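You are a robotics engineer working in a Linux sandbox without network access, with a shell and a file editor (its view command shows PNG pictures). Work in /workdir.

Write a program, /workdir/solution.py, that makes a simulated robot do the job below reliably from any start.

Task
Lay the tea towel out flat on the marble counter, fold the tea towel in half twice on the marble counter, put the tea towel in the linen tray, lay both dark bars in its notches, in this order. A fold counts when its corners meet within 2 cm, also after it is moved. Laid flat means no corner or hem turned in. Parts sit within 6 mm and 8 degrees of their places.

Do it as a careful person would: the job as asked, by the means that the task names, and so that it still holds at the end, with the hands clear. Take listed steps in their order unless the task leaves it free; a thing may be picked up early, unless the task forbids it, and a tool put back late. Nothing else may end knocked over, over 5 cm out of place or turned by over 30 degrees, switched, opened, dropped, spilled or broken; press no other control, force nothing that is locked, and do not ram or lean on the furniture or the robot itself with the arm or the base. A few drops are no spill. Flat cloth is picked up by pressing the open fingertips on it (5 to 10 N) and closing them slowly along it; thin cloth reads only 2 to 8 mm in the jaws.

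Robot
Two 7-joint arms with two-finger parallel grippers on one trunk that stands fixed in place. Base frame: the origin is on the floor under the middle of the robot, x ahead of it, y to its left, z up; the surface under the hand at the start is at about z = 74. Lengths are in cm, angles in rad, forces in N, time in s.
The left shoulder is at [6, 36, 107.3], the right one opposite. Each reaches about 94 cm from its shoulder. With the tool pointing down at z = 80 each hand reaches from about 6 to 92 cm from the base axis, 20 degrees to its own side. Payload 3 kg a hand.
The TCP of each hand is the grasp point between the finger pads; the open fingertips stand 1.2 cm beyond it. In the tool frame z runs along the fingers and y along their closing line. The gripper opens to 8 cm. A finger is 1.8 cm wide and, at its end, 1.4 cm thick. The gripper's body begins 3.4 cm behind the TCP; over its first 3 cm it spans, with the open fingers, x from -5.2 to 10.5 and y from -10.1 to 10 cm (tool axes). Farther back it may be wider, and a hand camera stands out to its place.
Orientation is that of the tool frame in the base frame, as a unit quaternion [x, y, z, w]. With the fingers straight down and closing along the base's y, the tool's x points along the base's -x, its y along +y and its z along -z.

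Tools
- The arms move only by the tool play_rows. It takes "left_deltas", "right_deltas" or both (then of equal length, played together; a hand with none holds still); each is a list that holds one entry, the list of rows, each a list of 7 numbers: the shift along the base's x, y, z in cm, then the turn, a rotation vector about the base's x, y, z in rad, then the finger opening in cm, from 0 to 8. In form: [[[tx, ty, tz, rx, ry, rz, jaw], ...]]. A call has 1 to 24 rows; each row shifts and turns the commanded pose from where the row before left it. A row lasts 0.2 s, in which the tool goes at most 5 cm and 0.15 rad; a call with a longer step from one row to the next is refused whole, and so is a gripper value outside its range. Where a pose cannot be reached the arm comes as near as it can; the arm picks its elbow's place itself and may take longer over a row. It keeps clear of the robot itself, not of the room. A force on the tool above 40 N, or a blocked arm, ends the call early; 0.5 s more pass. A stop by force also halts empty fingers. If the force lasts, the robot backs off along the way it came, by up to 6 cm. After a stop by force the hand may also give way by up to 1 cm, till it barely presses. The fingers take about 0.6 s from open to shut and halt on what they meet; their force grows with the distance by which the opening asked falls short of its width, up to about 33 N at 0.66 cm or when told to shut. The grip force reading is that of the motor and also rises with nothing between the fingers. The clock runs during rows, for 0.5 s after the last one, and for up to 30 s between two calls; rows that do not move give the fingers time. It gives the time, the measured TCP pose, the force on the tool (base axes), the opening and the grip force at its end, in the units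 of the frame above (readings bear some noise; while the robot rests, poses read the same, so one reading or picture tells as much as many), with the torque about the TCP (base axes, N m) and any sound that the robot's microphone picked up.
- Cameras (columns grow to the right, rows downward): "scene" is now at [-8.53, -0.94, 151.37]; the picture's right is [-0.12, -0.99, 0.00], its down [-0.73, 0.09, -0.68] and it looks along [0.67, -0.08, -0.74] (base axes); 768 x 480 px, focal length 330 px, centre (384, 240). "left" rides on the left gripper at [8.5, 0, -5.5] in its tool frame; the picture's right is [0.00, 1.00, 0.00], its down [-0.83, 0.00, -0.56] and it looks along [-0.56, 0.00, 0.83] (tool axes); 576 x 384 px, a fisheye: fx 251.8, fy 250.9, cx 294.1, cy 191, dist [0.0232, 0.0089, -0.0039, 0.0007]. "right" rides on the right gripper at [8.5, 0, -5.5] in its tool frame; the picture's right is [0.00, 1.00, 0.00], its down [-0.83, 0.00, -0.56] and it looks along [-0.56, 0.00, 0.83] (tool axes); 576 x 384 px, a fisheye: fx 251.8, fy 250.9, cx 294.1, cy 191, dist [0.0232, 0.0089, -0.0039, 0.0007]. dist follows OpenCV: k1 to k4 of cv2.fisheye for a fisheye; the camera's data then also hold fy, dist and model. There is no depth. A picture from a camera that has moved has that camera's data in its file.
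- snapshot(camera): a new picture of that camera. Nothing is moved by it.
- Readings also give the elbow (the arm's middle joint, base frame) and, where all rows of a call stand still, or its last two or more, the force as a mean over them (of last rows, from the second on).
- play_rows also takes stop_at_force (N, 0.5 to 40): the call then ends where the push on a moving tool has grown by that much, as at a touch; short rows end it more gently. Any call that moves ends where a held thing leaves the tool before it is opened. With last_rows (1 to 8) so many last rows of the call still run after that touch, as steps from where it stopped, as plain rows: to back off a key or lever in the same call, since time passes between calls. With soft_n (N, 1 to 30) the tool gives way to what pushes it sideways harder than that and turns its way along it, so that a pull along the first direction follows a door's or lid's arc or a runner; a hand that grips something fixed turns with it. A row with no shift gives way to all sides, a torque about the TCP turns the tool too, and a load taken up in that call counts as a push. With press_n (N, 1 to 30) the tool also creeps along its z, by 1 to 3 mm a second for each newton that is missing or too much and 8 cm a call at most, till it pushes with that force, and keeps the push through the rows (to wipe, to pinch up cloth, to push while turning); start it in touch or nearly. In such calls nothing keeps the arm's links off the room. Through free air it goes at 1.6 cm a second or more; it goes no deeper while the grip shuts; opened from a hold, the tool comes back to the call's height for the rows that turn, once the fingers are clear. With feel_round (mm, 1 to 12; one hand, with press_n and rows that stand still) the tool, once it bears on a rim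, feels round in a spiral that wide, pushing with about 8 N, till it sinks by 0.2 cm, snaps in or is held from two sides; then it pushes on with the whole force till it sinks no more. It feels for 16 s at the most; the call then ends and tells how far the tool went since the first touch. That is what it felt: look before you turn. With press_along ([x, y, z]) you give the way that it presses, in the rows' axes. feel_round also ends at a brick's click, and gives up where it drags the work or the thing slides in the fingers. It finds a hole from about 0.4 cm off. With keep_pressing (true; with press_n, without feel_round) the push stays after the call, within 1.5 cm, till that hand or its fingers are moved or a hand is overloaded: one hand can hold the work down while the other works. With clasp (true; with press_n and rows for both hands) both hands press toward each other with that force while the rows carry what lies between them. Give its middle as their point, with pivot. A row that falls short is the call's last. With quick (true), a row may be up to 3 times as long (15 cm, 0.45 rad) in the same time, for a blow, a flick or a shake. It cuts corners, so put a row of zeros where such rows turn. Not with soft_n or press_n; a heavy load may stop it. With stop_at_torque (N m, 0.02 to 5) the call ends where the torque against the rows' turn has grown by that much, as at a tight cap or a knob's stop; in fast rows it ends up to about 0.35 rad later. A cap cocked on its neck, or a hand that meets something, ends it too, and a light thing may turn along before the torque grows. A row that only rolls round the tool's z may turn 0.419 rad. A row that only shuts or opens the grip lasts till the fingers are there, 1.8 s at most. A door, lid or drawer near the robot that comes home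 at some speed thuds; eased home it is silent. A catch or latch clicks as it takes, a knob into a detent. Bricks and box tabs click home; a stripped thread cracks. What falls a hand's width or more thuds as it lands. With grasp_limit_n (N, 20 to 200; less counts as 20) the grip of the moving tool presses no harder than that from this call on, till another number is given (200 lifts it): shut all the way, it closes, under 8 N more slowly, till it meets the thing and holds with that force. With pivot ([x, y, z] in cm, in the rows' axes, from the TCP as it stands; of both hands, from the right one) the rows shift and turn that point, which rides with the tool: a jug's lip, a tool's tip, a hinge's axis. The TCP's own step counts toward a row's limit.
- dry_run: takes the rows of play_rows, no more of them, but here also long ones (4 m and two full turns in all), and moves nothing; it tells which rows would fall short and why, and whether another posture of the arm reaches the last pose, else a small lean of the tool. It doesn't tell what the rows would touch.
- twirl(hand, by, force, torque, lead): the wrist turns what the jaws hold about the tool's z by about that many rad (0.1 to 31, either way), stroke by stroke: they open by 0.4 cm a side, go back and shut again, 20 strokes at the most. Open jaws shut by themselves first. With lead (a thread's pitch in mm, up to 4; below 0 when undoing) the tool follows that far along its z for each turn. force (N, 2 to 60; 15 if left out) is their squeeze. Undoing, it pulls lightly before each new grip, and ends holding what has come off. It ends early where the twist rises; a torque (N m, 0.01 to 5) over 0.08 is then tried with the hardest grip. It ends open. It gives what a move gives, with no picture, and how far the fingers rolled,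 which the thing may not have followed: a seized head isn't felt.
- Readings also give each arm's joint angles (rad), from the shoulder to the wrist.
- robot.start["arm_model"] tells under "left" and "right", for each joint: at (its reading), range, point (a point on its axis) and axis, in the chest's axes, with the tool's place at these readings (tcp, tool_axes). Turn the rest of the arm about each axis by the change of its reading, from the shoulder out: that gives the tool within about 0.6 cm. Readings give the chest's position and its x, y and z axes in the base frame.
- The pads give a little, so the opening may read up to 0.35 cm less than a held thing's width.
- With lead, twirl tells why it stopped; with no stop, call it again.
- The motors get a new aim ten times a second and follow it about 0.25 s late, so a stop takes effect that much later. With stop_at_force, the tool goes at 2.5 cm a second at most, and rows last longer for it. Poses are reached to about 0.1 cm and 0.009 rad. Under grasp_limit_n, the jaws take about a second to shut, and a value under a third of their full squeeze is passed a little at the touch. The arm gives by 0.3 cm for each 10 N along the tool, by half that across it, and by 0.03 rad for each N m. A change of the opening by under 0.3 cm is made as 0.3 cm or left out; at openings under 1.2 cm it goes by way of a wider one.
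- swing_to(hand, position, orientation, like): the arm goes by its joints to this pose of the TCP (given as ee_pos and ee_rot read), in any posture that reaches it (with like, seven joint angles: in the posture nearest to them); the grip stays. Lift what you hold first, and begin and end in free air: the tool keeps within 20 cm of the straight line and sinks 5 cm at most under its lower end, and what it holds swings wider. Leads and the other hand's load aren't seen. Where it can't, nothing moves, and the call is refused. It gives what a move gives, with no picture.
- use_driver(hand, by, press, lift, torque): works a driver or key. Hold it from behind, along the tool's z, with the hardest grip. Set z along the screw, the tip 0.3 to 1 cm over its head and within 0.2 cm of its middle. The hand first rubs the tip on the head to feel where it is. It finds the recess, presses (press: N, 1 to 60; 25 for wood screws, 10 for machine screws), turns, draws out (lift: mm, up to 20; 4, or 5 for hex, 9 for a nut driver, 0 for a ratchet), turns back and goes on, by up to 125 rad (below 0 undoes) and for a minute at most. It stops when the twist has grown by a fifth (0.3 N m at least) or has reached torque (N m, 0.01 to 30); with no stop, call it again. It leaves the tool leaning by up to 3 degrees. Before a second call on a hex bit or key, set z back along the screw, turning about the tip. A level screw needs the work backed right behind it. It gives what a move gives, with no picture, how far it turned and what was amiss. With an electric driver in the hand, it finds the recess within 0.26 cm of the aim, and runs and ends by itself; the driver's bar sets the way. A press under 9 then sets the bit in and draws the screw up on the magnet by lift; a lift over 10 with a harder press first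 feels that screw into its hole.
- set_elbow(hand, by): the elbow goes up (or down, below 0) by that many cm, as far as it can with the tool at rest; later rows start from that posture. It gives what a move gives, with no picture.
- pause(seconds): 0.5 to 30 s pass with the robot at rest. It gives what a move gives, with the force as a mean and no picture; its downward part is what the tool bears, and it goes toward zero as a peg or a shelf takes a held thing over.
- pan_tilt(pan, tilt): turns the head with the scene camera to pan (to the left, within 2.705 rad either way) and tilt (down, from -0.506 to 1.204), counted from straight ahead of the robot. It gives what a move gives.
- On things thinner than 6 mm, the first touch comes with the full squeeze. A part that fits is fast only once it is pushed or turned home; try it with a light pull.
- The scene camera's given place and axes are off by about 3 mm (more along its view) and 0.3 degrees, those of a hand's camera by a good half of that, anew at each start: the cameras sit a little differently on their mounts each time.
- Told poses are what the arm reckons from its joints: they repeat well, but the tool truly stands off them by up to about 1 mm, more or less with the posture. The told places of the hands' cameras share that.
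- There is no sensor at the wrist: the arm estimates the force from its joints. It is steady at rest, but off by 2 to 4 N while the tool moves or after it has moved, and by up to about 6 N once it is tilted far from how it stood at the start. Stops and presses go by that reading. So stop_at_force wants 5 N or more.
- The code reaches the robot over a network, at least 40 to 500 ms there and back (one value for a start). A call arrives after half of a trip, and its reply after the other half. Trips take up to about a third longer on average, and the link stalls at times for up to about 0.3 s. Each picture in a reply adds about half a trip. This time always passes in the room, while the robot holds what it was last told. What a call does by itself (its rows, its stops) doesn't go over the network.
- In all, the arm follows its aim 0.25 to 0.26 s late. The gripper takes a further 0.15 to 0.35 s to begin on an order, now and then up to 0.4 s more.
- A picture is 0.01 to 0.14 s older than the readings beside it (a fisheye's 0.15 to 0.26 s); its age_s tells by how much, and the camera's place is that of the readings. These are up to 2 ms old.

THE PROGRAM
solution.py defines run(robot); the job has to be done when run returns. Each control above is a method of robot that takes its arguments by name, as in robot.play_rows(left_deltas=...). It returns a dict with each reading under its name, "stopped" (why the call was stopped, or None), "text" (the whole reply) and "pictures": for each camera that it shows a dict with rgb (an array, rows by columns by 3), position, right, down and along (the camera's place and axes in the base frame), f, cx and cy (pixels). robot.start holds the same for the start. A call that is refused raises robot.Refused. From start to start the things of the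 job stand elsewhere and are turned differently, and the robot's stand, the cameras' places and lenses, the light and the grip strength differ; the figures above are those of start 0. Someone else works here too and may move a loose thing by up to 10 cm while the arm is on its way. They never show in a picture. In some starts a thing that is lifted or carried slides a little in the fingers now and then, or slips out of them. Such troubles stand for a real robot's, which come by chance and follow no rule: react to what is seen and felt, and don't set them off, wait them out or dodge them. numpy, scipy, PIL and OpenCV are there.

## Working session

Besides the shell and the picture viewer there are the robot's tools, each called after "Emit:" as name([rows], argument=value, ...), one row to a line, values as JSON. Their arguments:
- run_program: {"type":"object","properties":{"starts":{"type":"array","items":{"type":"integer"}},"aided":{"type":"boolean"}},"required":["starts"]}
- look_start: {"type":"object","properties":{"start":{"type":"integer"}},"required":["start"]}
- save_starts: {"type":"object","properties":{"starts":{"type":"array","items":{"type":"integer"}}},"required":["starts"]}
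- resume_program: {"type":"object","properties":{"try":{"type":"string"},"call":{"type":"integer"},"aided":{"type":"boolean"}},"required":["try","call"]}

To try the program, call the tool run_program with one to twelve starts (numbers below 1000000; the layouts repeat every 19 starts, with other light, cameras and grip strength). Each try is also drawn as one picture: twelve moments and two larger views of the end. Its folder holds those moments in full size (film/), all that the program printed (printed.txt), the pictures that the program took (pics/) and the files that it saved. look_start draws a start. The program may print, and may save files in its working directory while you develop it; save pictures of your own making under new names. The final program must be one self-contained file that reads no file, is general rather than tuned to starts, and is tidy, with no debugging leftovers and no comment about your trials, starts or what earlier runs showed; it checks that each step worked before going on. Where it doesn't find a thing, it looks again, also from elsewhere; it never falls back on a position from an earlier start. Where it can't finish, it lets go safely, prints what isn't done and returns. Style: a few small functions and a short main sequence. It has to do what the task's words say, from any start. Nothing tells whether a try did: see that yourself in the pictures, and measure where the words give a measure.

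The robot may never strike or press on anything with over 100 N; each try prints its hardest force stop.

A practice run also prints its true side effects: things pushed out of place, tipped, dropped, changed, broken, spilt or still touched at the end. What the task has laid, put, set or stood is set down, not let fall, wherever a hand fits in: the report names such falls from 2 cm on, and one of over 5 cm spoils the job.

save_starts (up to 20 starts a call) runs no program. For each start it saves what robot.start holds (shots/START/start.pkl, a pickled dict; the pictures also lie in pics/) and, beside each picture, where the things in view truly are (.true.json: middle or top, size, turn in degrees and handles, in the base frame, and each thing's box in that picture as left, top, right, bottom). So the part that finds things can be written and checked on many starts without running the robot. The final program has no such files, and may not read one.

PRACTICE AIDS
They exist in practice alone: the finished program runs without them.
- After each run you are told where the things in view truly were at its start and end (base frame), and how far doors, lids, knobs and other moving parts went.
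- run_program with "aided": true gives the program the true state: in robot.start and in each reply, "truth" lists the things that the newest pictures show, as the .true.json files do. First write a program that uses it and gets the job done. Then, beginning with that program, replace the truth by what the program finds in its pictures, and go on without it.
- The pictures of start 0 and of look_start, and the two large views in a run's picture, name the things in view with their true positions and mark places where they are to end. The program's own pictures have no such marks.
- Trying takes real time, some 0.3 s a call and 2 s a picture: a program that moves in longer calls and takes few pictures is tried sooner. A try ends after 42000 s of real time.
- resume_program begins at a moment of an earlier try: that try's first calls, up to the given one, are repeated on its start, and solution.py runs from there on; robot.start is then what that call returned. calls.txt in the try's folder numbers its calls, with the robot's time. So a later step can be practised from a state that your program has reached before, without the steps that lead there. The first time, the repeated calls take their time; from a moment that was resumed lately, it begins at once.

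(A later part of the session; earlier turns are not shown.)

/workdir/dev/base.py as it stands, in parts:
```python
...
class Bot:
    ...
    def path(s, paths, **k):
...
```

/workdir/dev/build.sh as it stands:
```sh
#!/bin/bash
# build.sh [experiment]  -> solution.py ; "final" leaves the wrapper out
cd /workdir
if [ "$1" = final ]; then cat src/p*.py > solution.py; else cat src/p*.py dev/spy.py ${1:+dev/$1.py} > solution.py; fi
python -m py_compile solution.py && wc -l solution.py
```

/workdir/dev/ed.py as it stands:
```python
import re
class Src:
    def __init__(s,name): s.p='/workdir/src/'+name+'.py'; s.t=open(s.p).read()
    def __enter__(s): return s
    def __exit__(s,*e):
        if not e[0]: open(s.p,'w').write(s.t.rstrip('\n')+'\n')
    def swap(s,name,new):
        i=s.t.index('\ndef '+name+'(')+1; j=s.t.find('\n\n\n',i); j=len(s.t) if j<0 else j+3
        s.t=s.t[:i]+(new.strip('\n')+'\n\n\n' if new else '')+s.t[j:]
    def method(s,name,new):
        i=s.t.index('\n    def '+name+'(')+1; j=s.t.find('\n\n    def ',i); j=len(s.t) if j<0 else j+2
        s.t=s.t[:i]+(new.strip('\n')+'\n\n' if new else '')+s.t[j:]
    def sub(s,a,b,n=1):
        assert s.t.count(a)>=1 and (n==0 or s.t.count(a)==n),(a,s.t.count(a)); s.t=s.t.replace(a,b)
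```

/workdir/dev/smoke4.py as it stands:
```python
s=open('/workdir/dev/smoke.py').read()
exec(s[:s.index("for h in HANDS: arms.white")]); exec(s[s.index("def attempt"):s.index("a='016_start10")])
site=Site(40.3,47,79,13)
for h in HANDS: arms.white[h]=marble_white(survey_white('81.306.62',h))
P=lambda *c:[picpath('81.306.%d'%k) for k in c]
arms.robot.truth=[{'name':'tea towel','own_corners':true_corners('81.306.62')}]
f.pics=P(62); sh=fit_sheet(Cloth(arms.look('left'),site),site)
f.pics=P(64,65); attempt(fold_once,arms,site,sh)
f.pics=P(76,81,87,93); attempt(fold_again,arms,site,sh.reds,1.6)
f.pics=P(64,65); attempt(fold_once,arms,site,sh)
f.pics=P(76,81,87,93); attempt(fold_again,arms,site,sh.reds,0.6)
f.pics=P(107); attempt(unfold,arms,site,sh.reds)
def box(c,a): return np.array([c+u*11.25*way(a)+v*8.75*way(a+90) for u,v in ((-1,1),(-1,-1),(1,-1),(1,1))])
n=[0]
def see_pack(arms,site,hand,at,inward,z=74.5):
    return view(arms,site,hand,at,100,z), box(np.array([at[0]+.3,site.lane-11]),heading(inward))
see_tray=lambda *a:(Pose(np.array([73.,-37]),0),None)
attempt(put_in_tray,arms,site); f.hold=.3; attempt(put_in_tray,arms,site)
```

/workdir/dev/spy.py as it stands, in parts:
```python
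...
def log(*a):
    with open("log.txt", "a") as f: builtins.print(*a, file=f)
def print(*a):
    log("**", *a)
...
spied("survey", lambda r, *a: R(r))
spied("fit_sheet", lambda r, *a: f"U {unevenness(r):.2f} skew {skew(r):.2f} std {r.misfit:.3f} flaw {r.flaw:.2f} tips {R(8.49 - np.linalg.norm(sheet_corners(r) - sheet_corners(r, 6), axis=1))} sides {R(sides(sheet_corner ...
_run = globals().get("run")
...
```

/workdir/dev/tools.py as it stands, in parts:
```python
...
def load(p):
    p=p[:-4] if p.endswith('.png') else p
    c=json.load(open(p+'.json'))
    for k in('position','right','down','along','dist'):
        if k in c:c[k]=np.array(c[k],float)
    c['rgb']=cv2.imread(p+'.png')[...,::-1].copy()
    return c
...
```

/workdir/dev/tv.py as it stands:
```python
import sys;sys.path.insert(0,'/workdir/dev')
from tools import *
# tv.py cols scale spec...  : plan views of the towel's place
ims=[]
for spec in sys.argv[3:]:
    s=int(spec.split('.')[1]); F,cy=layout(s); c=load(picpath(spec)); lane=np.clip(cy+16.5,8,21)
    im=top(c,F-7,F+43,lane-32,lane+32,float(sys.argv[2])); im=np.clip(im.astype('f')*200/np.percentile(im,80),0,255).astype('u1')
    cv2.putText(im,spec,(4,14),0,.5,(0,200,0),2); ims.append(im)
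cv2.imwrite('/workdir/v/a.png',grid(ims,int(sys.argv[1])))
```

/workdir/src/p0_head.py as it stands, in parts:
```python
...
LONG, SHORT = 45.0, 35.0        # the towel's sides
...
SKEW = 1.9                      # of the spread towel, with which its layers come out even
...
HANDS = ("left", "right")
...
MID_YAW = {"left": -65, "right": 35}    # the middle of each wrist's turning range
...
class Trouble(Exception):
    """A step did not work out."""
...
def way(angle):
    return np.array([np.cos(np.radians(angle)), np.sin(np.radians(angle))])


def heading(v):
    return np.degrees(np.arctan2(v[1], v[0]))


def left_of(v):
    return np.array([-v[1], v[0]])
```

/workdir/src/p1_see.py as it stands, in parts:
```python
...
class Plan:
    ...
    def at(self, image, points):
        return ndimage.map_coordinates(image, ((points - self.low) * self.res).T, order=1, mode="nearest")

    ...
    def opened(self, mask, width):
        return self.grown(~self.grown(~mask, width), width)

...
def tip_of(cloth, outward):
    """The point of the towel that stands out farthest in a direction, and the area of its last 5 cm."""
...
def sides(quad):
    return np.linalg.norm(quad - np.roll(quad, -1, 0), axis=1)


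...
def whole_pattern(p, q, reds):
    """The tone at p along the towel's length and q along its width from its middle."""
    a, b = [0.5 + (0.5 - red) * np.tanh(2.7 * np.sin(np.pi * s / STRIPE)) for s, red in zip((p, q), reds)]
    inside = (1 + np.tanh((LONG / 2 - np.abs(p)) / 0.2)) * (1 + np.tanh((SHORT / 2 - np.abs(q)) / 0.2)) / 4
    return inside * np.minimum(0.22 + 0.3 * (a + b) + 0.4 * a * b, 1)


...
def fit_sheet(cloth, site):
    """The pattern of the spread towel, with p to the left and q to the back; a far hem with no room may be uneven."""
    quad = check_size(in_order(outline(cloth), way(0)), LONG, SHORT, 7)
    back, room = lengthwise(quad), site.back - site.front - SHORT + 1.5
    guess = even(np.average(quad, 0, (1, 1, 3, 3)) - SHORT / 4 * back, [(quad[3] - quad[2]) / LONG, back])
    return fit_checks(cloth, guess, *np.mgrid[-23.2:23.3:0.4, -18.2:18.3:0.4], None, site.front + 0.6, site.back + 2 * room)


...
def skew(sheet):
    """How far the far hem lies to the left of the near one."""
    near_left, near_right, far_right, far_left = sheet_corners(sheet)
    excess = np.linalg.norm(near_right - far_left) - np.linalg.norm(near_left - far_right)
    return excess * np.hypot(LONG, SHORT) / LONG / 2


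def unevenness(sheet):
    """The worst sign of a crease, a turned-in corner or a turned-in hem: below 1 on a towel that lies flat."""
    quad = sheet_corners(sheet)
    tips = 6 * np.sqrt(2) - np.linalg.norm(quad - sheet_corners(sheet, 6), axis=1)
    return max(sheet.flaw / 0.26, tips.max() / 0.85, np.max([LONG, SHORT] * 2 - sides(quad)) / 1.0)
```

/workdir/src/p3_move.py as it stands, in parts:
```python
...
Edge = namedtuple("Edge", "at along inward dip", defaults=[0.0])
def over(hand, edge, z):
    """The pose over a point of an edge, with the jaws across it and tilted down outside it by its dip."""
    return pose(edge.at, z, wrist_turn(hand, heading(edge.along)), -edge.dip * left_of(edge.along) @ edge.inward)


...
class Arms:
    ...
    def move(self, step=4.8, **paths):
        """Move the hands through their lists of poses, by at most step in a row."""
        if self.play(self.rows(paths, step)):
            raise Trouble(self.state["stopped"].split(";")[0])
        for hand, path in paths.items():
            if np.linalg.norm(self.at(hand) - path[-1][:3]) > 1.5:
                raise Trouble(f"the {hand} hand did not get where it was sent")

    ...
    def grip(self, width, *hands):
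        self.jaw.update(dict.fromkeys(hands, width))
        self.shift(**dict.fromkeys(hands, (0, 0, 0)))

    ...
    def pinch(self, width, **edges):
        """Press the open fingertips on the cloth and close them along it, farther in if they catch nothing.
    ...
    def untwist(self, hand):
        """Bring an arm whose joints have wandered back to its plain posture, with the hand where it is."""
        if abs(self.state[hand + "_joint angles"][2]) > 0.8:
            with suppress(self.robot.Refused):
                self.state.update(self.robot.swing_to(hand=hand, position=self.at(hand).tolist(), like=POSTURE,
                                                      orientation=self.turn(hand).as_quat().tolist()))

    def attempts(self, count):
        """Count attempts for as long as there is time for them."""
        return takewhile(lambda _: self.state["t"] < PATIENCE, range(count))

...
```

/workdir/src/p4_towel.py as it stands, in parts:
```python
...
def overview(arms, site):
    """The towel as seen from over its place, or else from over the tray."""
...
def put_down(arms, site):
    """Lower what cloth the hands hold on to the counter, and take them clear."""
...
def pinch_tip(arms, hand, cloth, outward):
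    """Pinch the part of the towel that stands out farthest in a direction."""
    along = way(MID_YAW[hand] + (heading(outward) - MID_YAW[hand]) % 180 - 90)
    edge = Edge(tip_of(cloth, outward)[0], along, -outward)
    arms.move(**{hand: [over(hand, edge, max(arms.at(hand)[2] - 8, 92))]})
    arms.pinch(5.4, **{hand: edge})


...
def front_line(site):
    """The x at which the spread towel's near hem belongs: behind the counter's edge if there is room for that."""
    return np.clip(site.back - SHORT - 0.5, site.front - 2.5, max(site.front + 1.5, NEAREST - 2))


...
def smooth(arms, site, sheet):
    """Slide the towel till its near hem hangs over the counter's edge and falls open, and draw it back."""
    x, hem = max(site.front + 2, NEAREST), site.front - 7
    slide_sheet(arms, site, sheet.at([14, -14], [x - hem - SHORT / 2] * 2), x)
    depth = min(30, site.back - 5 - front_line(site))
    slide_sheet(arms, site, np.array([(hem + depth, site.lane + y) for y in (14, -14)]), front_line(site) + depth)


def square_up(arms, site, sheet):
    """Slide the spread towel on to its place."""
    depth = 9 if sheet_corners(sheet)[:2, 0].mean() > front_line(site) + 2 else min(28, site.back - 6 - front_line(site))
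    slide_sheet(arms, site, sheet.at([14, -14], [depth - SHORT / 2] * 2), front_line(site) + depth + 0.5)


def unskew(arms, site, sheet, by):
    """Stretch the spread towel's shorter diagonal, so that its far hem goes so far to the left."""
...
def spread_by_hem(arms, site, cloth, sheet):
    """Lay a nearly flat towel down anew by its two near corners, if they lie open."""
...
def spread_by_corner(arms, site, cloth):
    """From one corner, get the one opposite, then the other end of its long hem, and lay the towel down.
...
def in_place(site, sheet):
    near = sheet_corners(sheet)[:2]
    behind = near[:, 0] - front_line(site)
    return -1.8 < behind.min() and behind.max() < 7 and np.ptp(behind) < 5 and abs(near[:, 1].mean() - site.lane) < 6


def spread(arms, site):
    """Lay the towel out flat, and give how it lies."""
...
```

View /workdir/v/a.png

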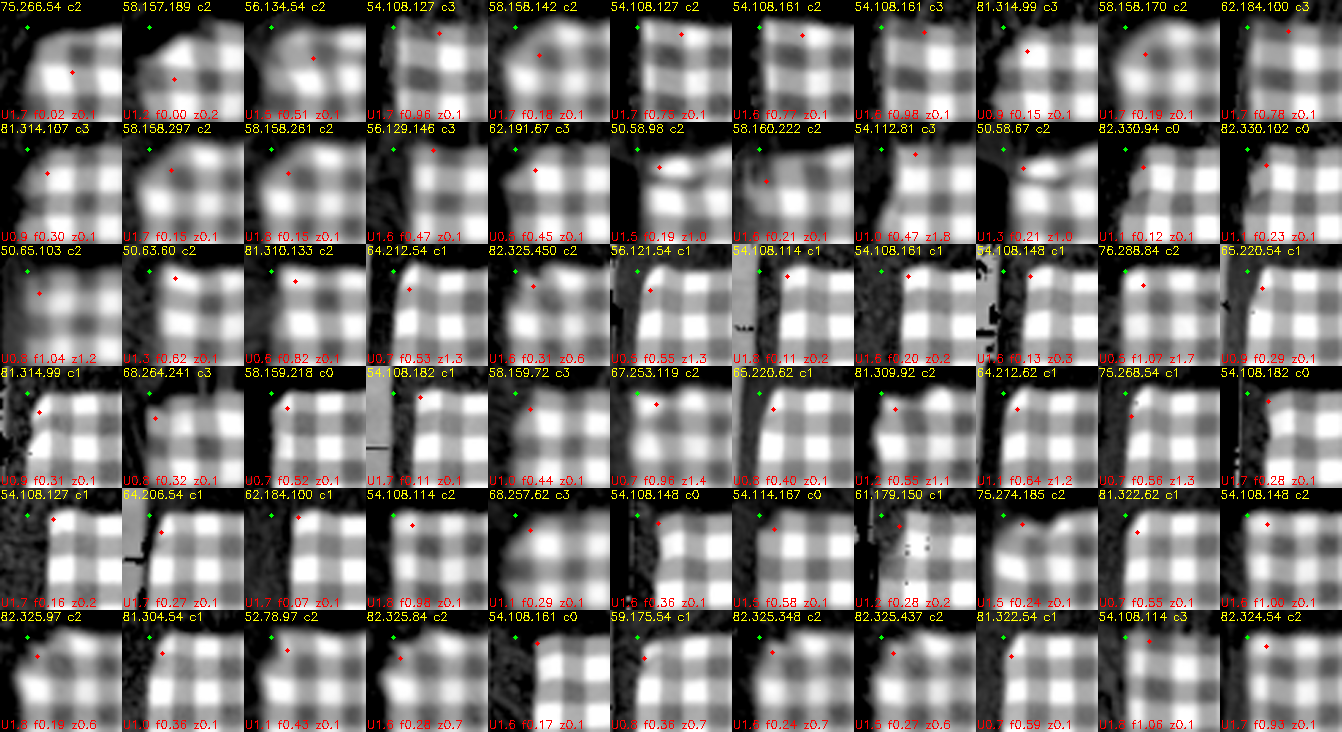

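```bash
cd /workdir; cat > dev/t_ear3.py <<'E'
import pickle,numpy as np,collections
R=[r for r in pickle.load(open('/workdir/dev/ears.pkl','rb')) if int(r['spec'].split('.')[1])%19!=9 and r['misfit']<0.11]
tk=lambda r:np.array([c['ab'].sum()/1.414 for c in r['C']])-[.2,.5,.3,0]
out=collections.defaultdict(list)
for r,n in zip(R,R[1:]):
    a,b=r['spec'].split('.'),n['spec'].split('.')
    if a[:2]!=b[:2]: continue
    L=[l.split()[2] for l in open(f'/workdir/runs/{int(a[0]):03d}_start{a[1]}/log.txt') if l[0].isdigit() and int(a[2])<int(l.split()[0])<int(b[2])]
    s=' '.join(L); act='other' if 'trail' in s or 'fold' in s else 'hem' if 'lay_flat' in s else 'smooth' if 'smooth' in s else 'unskew' if 'unskew' in s else 'square' if 'square' in s else 'none'
    if 'trail' in s and 'fold' not in s: out['respread'].append('%.1f>%.1f'%(r['U'],n['U']))
    if act in('hem','smooth'):
        for i,(x,y) in enumerate(zip(tk(r),tk(n))):
            if x>1.1: out[act+(' near' if i<2 else ' far')].append('%.1f>%.1f'%(x,y))
            elif y>1.1: out[act+(' NEW near' if i<2 else ' NEW far')].append('%.1f>%.1f'%(x,y))
        out[act+' n'].append('')
for k in sorted(out): print(k,len(out[k]),' '.join(out[k]).strip())
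E
python dev/t_ear3.py
```

```text
hem NEW far 4 0.8>3.8 1.0>1.3 1.0>1.1 1.0>1.2
hem NEW near 5 0.5>1.4 0.9>1.2 1.0>1.1 -0.3>10.7 0.6>1.2
hem far 24 2.4>2.4 2.3>2.3 6.4>-0.0 2.4>1.3 2.8>1.5 2.4>1.2 2.6>1.5 3.0>0.8 1.8>1.5 5.2>5.4 4.4>2.7 2.5>2.2 2.0>1.9 1.9>2.0 3.0>1.3 2.4>1.0 5.4>1.4 5.7>5.2 5.3>5.7 2.8>4.3 1.2>0.9 6.9>2.5 1.2>1.2 1.2>1.2
hem n 35 
hem near 5 1.3>1.4 1.1>1.2 1.3>1.4 1.3>1.2 1.1>1.2
respread 16 2.9>1.9 3.0>4.3 3.8>1.8 5.5>1.6 8.5>0.9 1.7>1.9 1.7>2.5 2.0>2.3 0.5>7.2 1.1>0.8 1.1>7.9 2.2>2.1 2.5>2.5 1.8>1.4 1.3>1.6 1.6>1.5
smooth NEW far 5 1.1>1.8 1.0>3.0 0.8>2.2 1.1>1.2 0.6>1.1
smooth NEW near 2 0.7>1.3 0.9>1.3
smooth far 62 1.9>1.2 1.5>0.4 2.6>2.4 2.4>2.3 1.5>1.2 5.4>4.7 6.6>6.4 2.8>0.3 1.3>3.2 1.5>2.8 1.3>2.4 1.5>2.8 1.3>2.4 1.5>2.6 2.3>0.5 1.6>1.8 1.5>2.1 2.2>0.2 3.6>0.0 2.8>0.5 5.6>5.2 5.4>4.4 2.7>2.5 2.1>2.0 1.9>1.9 2.5>2.1 5.1>0.0 1.6>1.6 1.8>-0.1 3.8>0.8 4.7>-0.6 1.8>0.1 2.7>3.0 1.3>2.4 3.8>2.2 1.1>1.1 3.0>0.4 5.2>5.3 5.3>5.4 5.4>5.4 5.2>5.7 5.2>5.3 5.8>5.1 3.5>3.2 2.3>2.3 3.3>3.3 2.4>2.5 4.5>0.2 3.2>2.8 4.3>3.1 4.5>4.4 1.3>1.2 4.8>-0.3 7.0>6.9 2.1>2.0 2.0>1.9 1.2>0.9 1.2>1.2 1.2>0.9 1.1>0.9 1.2>1.2 1.2>1.5
smooth n 96 
smooth near 27 2.6>0.3 1.3>0.8 1.3>-0.0 1.3>1.2 1.2>1.2 1.3>1.3 1.3>1.1 1.4>1.3 1.2>1.3 1.2>0.5 1.4>0.4 1.2>0.0 1.2>0.8 1.1>0.9 1.2>1.0 1.2>1.0 1.1>1.1 1.1>0.4 10.7>-0.3 10.2>-0.2 2.1>0.2 1.1>0.3 1.2>1.2 1.5>1.3 1.2>-0.1 1.2>1.0 3.8>0.3
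```

```bash
cd /workdir; cat > dev/t_ear4.py <<'E'
import pickle,numpy as np,re
R=[r for r in pickle.load(open('/workdir/dev/ears.pkl','rb')) if int(r['spec'].split('.')[1])%19!=9 and r['misfit']<0.12]
seen=set(); X=[]
for r in R:
    a=r['spec'].split('.')
    if tuple(a[:2]) in seen: continue
    seen.add(tuple(a[:2])); hist={k:[] for k in range(4)}; T=None; bad=False
    for l in open(f'/workdir/runs/{int(a[0]):03d}_start{a[1]}/log.txt'):
        if l.startswith('      T'): T=np.array(eval(l.split()[1]))
        elif l[0].isdigit():
            n,t,who=l.split()[:3]
            if int(n)>int(a[2]): break
            if re.search(r'pinch>grip(>shift)?$',who) and T is not None:
                for h,p,o in re.findall(r' ([LR])(\[[^]]*\]) F\S+ o([\d.]+)',l):
                    p=np.array(eval(p)); k=np.linalg.norm(T-p,axis=1).argmin()
                    if float(o)>0.08: hist[k].append(('t' if 'tail' in who else 'c',np.linalg.norm((T[k]-p)[:2]),float(o)))
    ks=[np.linalg.norm(T[:,:2]-q,axis=1).argmin() for q in r['Q']]
    t=np.array([c['ab'].sum()/1.414 for c in r['C']])-[.2,.5,.3,0]
    if len(hist[ks[2]])==1 and len(hist[ks[3]])<2: X.append((len(hist[ks[3]]),*hist[ks[2]][0][1:],*t,r['U'],int(a[1])%19))
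X=np.array(X)
for ps in (0,1):
    for lo,hi in((0,1.2),(1.2,2.2),(2.2,3.2),(3.2,9)):
        m=(X[:,0]==ps)&(X[:,1]>lo)&(X[:,1]<=hi); print('pass',ps+1,'d',lo,hi,'n',m.sum(),'FR>1.1:',(X[m,5]>1.1).sum(),'FL>1.1:',(X[m,6]>1.1).sum(),'near',(X[m,3]>1.1).sum(),(X[m,4]>1.1).sum(),'U>1.1',(X[m,7]>1.1).sum())
m=X[:,5]>1.1; print('FR',[(int(x[8]),round(x[5],1)) for x in X[m]]); m=X[:,6]>1.1; print('FL',[(int(x[8]),round(x[6],1)) for x in X[m]])
E
python dev/t_ear4.py | sed 's/np.float64//g'
```

```text
pass 1 d 0 1.2 n 21 FR>1.1: 2 FL>1.1: 1 near 0 0 U>1.1 4
pass 1 d 1.2 2.2 n 35 FR>1.1: 5 FL>1.1: 2 near 1 4 U>1.1 10
pass 1 d 2.2 3.2 n 65 FR>1.1: 2 FL>1.1: 2 near 3 2 U>1.1 12
pass 1 d 3.2 9 n 51 FR>1.1: 2 FL>1.1: 6 near 4 4 U>1.1 16
pass 2 d 0 1.2 n 3 FR>1.1: 3 FL>1.1: 0 near 0 0 U>1.1 2
pass 2 d 1.2 2.2 n 4 FR>1.1: 3 FL>1.1: 0 near 0 0 U>1.1 4
pass 2 d 2.2 3.2 n 7 FR>1.1: 4 FL>1.1: 0 near 0 0 U>1.1 5
pass 2 d 3.2 9 n 6 FR>1.1: 1 FL>1.1: 0 near 1 0 U>1.1 2
FR [(6, (1.5)), (18, (2.6)), (2, (1.5)), (4, (5.4)), (14, (2.8)), (13, (1.3)), (8, (2.3)), (1, (3.6)), (6, (5.4)), (7, (5.1)), (2, (4.7)), (10, (1.1)), (13, (1.1)), (16, (3.0)), (2, (5.2)), (0, (4.5)), (4, (3.2)), (3, (1.4)), (4, (3.4)), (5, (1.3)), (6, (4.8)), (1, (1.2)), (2, (1.2))]
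FL [(10, (6.6)), (13, (1.5)), (15, (1.6)), (0, (2.8)), (7, (1.6)), (11, (1.8)), (13, (2.7)), (1, (3.8)), (14, (5.2)), (10, (1.4)), (10, (7.0))]
```

```bash
cd /workdir; cat > dev/t_ear2.py <<'E'
import pickle,numpy as np,cv2
from scipy import ndimage
R=[r for r in pickle.load(open('/workdir/dev/ears.pkl','rb')) if int(r['spec'].split('.')[1])%19!=9 and r['misfit']<0.1 and r['U']<1.3]
a,b=np.mgrid[-2:7:.2,-2:7:.2]
C=[(i,c) for r in R for i,c in enumerate(r['C']) if r['Q'][i,0]>r['site'][0]+0.8]
t=np.array([c['ab'].sum()/1.414-[.2,.5,.3,0][i] for i,c in C]); z=np.array([c['z'] for i,c in C])
pos=(t>1.2)&(z<0.8); neg=t<0.8; print(len(C),pos.sum(),neg.sum())
for key in('tone','bent'):
  for lo in(0.1,0.3):
    for L in(1.4,1.8,2.2):
      for useref in(0,1):
        tip=(a>lo)&(b>lo)&(a+b<L); ref=(a>0.3)&(b>0.3)&(np.minimum(a,b)<1.2)&(a+b>3.5)&(a+b<7)
        f=np.array([c[key][tip].mean()/c['model'][tip].mean()/(c[key][ref].mean()/c['model'][ref].mean() if useref else 1) for i,c in C])
        th=np.percentile(f[neg],[0.5,1,2]); print(key,lo,L,useref,th.round(2),[(f[pos]<x).sum() for x in th])
E
python dev/t_ear2.py | sed 's/np.int64//g'
```

```text
1195 17 1116
tone 0.1 1.4 0 [0.19 0.27 0.35] [(8), (12), (14)]
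tone 0.1 1.4 1 [0.19 0.28 0.37] [(8), (11), (14)]
tone 0.1 1.8 0 [0.33 0.39 0.49] [(8), (10), (15)]
tone 0.1 1.8 1 [0.33 0.4  0.53] [(8), (8), (13)]
tone 0.1 2.2 0 [0.44 0.5  0.57] [(7), (10), (11)]
tone 0.1 2.2 1 [0.45 0.5  0.61] [(5), (8), (11)]
tone 0.3 1.4 0 [0.24 0.33 0.44] [(10), (13), (15)]
tone 0.3 1.4 1 [0.24 0.35 0.45] [(10), (12), (15)]
tone 0.3 1.8 0 [0.4  0.47 0.57] [(8), (11), (15)]
tone 0.3 1.8 1 [0.42 0.49 0.59] [(8), (10), (13)]
tone 0.3 2.2 0 [0.51 0.58 0.63] [(8), (10), (11)]
tone 0.3 2.2 1 [0.52 0.58 0.69] [(6), (9), (11)]
bent 0.1 1.4 0 [0.55 0.59 0.64] [(8), (9), (11)]
bent 0.1 1.4 1 [0.6  0.65 0.7 ] [(8), (9), (11)]
bent 0.1 1.8 0 [0.61 0.67 0.71] [(8), (8), (9)]
bent 0.1 1.8 1 [0.66 0.72 0.76] [(7), (8), (9)]
bent 0.1 2.2 0 [0.62 0.69 0.72] [(4), (5), (6)]
bent 0.1 2.2 1 [0.68 0.73 0.79] [(5), (5), (5)]
bent 0.3 1.4 0 [0.56 0.62 0.66] [(8), (9), (10)]
bent 0.3 1.4 1 [0.62 0.69 0.73] [(8), (9), (10)]
bent 0.3 1.8 0 [0.62 0.7  0.73] [(5), (8), (9)]
bent 0.3 1.8 1 [0.71 0.77 0.8 ] [(6), (7), (9)]
bent 0.3 2.2 0 [0.63 0.71 0.76] [(3), (4), (5)]
bent 0.3 2.2 1 [0.71 0.77 0.82] [(2), (4), (5)]
```

```bash
cd /workdir; grep -E "overview.*look" runs/082_start341/log.txt | head -5 | cut -c1-60; python dev/tv.py 3 6.5 82.323.107 82.339.99 82.341.94 82.323.123 82.339.115 82.341.110 2>&1 | tail -1; grep -E "unfold.*look" runs/082_start{323,339,341}/log.txt | cut -c1-90
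```

```text
12 [0] spread>overview>view>see_cloth>look left
54 [0] spread>overview>view>see_cloth>look left
62 [0] spread>overview>view>see_cloth>look left
94 [0] unfold>overview>view>see_cloth>look left
110 [0] spread>overview>view>see_cloth>look left
runs/082_start323/log.txt:107 [0] unfold>overview>view>see_cloth>look left
runs/082_start339/log.txt:99 [0] unfold>overview>view>see_cloth>look left
runs/082_start341/log.txt:94 [0] unfold>overview>view>see_cloth>look left
```

View /workdir/v/a.png

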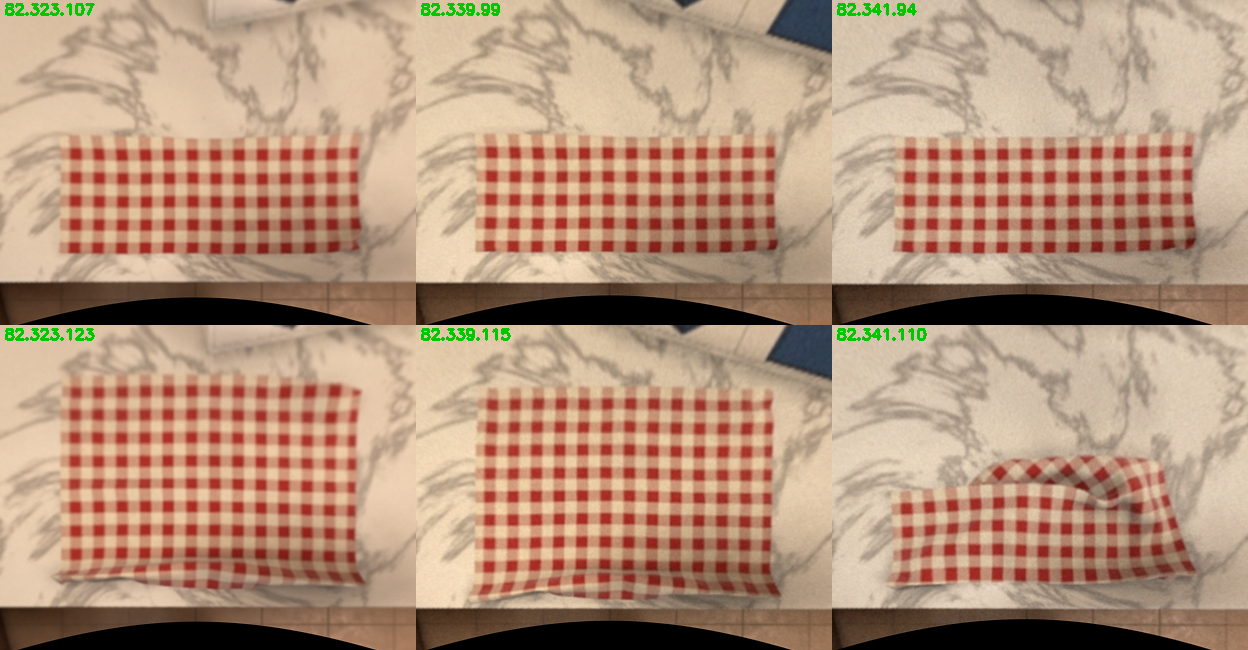

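```bash
cd /workdir; grep fit_sheet runs/082_start339/log.txt | cut -c1-60; cp -r src old/src_082; python - <<'E'
import sys;sys.path.insert(0,'dev')
from ed import Src
with Src('p1_see') as s:
    s.swap('tip_of','''def tip_of(cloth, outward):
    """The middle of the towel 3 cm short of its farthest point in a direction, and the area of its last 5 cm."""
    points = cloth.points(cloth.opened(cloth.mask, 2))
    depth = (points @ outward).max() - points @ outward
    band = points[np.abs(depth - 3) < 1]
    aside = np.abs((band - points[depth.argmin()]) @ left_of(outward))
    return band[aside < aside.min() + 6].mean(0), (depth < 5).sum() / cloth.res ** 2
''')
    s.swap('unevenness','''def unevenness(cloth, sheet, front):
    """The worst sign of a crease, a turned-in corner or a turned-in hem: below 1 on a towel that lies flat."""
    quad, tips = sheet_corners(sheet), 1.6 * sheet_corners(sheet, 3) - 0.6 * sheet_corners(sheet, 7)
    blunt = 6 * np.sqrt(2) - np.linalg.norm(quad - sheet_corners(sheet, 6), axis=1)
    bare = (1 - cloth.at(cloth.tone, tips) / whole_pattern(*inset_corners(0.6), sheet.reds)) * (tips[:, 0] > front)
    return max(sheet.flaw / 0.26, *blunt / 0.85, *bare / 0.7, *([LONG, SHORT] * 2 - sides(quad)))
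''')
    s.swap('sheet_corners','''def inset_corners(inset):
    """The p and q of the near left, near right, far right and far left corner, so far inside of both hems."""
    return np.array([1, -1, -1, 1]) * (LONG / 2 - inset), np.array([-1, -1, 1, 1]) * (SHORT / 2 - inset)


def sheet_corners(sheet, inset=0.0):
    return sheet.at(*inset_corners(inset))
''')
with Src('p4_towel') as s:
    s.swap('pinch_tip','''def pinch_tip(arms, hand, cloth, outward):
    """Pinch the part of the towel that stands out farthest in a direction, from its sides so that it gets no dog-ear."""
    along = way(MID_YAW[hand] + (heading(outward) - MID_YAW[hand] + 90) % 180 - 90)
    edge = Edge(tip_of(cloth, outward)[0], along, np.zeros(2))
    arms.move(**{hand: [over(hand, edge, max(arms.at(hand)[2] - 8, 92))]})
    arms.pinch(5.4, **{hand: edge})
''')
    s.sub('if site.front + 1 - 2 * outward[0] < x <','if site.front + 3 < x <')
    s.sub('[0][1] < 22:','[0][1] < 19:')
    s.swap('spread','''def spread(arms, site):
    """Lay the towel out flat, and give how it lies."""
    remedies = pulls = 0
    squeezed = max(front_line(site) + SHORT - site.back, 0)
    for done in arms.attempts(ROUNDS):
        cloth, sheet = overview(arms, site), None
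        for hand in HANDS:
            arms.untwist(hand)
        with suppress(Trouble):
            sheet = fit_sheet(cloth, site)
        uneven = sheet and unevenness(cloth, sheet, site.front + 0.5) > 1 + min(0.08 * done, 0.5) + 0.25 * squeezed
        try:
            if not sheet or sheet.misfit > 0.14 or (uneven and remedies > 2):
                remedies = pulls = 0
                spread_by_corner(arms, site, cloth)
            elif uneven:
                remedies, pulls = remedies + 1, 0
                if remedies % 2 or not spread_by_hem(arms, site, cloth, sheet):
                    smooth(arms, site, sheet)
            elif not in_place(site, sheet):
                square_up(arms, site, sheet)
            elif abs(skew(sheet) - SKEW) > 0.5 and pulls < 2:
                pulls += 1
                unskew(arms, site, sheet, SKEW - skew(sheet))
            else:
                return sheet
        except Trouble as trouble:
            print("Spreading the towel again:", trouble)
            put_down(arms, site)
    raise Trouble("the towel is not laid flat")
''')
with Src('p5_fold') as s:
    s.sub('shift, back = np.zeros(2), []','shift, back = np.array([0.25, -0.8]), []')
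    s.sub('lower.mean(0) + (0, 0.3) - upper.mean(0)','lower.mean(0) - (0, 0.1) - upper.mean(0)')
    s.sub('np.linalg.norm(miss) < 0.6','np.linalg.norm(miss) < 0.7')
    s.sub('1.6 + 0.05 * done','1.8 + 0.05 * done')
E
sed -i 's/U {unevenness(r):.2f}/U {unevenness(a[0], r, a[1].front + .5):.2f}/' dev/spy.py; cat dev/f8.py; cat > dev/f2.py <<'E'
TRIES, ROUNDS = 1, 9
def lay_bars(arms, site): pass
E
dev/build.sh f2; python dev/smoke4.py 2>&1 | tail -5
```

```text
   fit_sheet U 0.85 skew -1.21 std 0.056 flaw 0.22 tips [-0.
   fit_sheet U 0.89 skew 1.92 std 0.057 flaw 0.23 tips [-0.2
   fit_sheet U 3.43 skew -0.03 std 0.119 flaw 0.45 tips [1.0
   fit_sheet U 2.86 skew 0.01 std 0.080 flaw 0.47 tips [1.3,
   fit_sheet U 0.84 skew -0.56 std 0.055 flaw 0.22 tips [-0.
   fit_sheet U 0.80 skew 1.71 std 0.055 flaw 0.21 tips [-0.2
TRIES, ROUNDS = 1, 8
1468 solution.py
fold_once ok None
fold_again ok False
unfold ok None
put_in_tray ok None
put_in_tray Trouble the grip misses the corners
```

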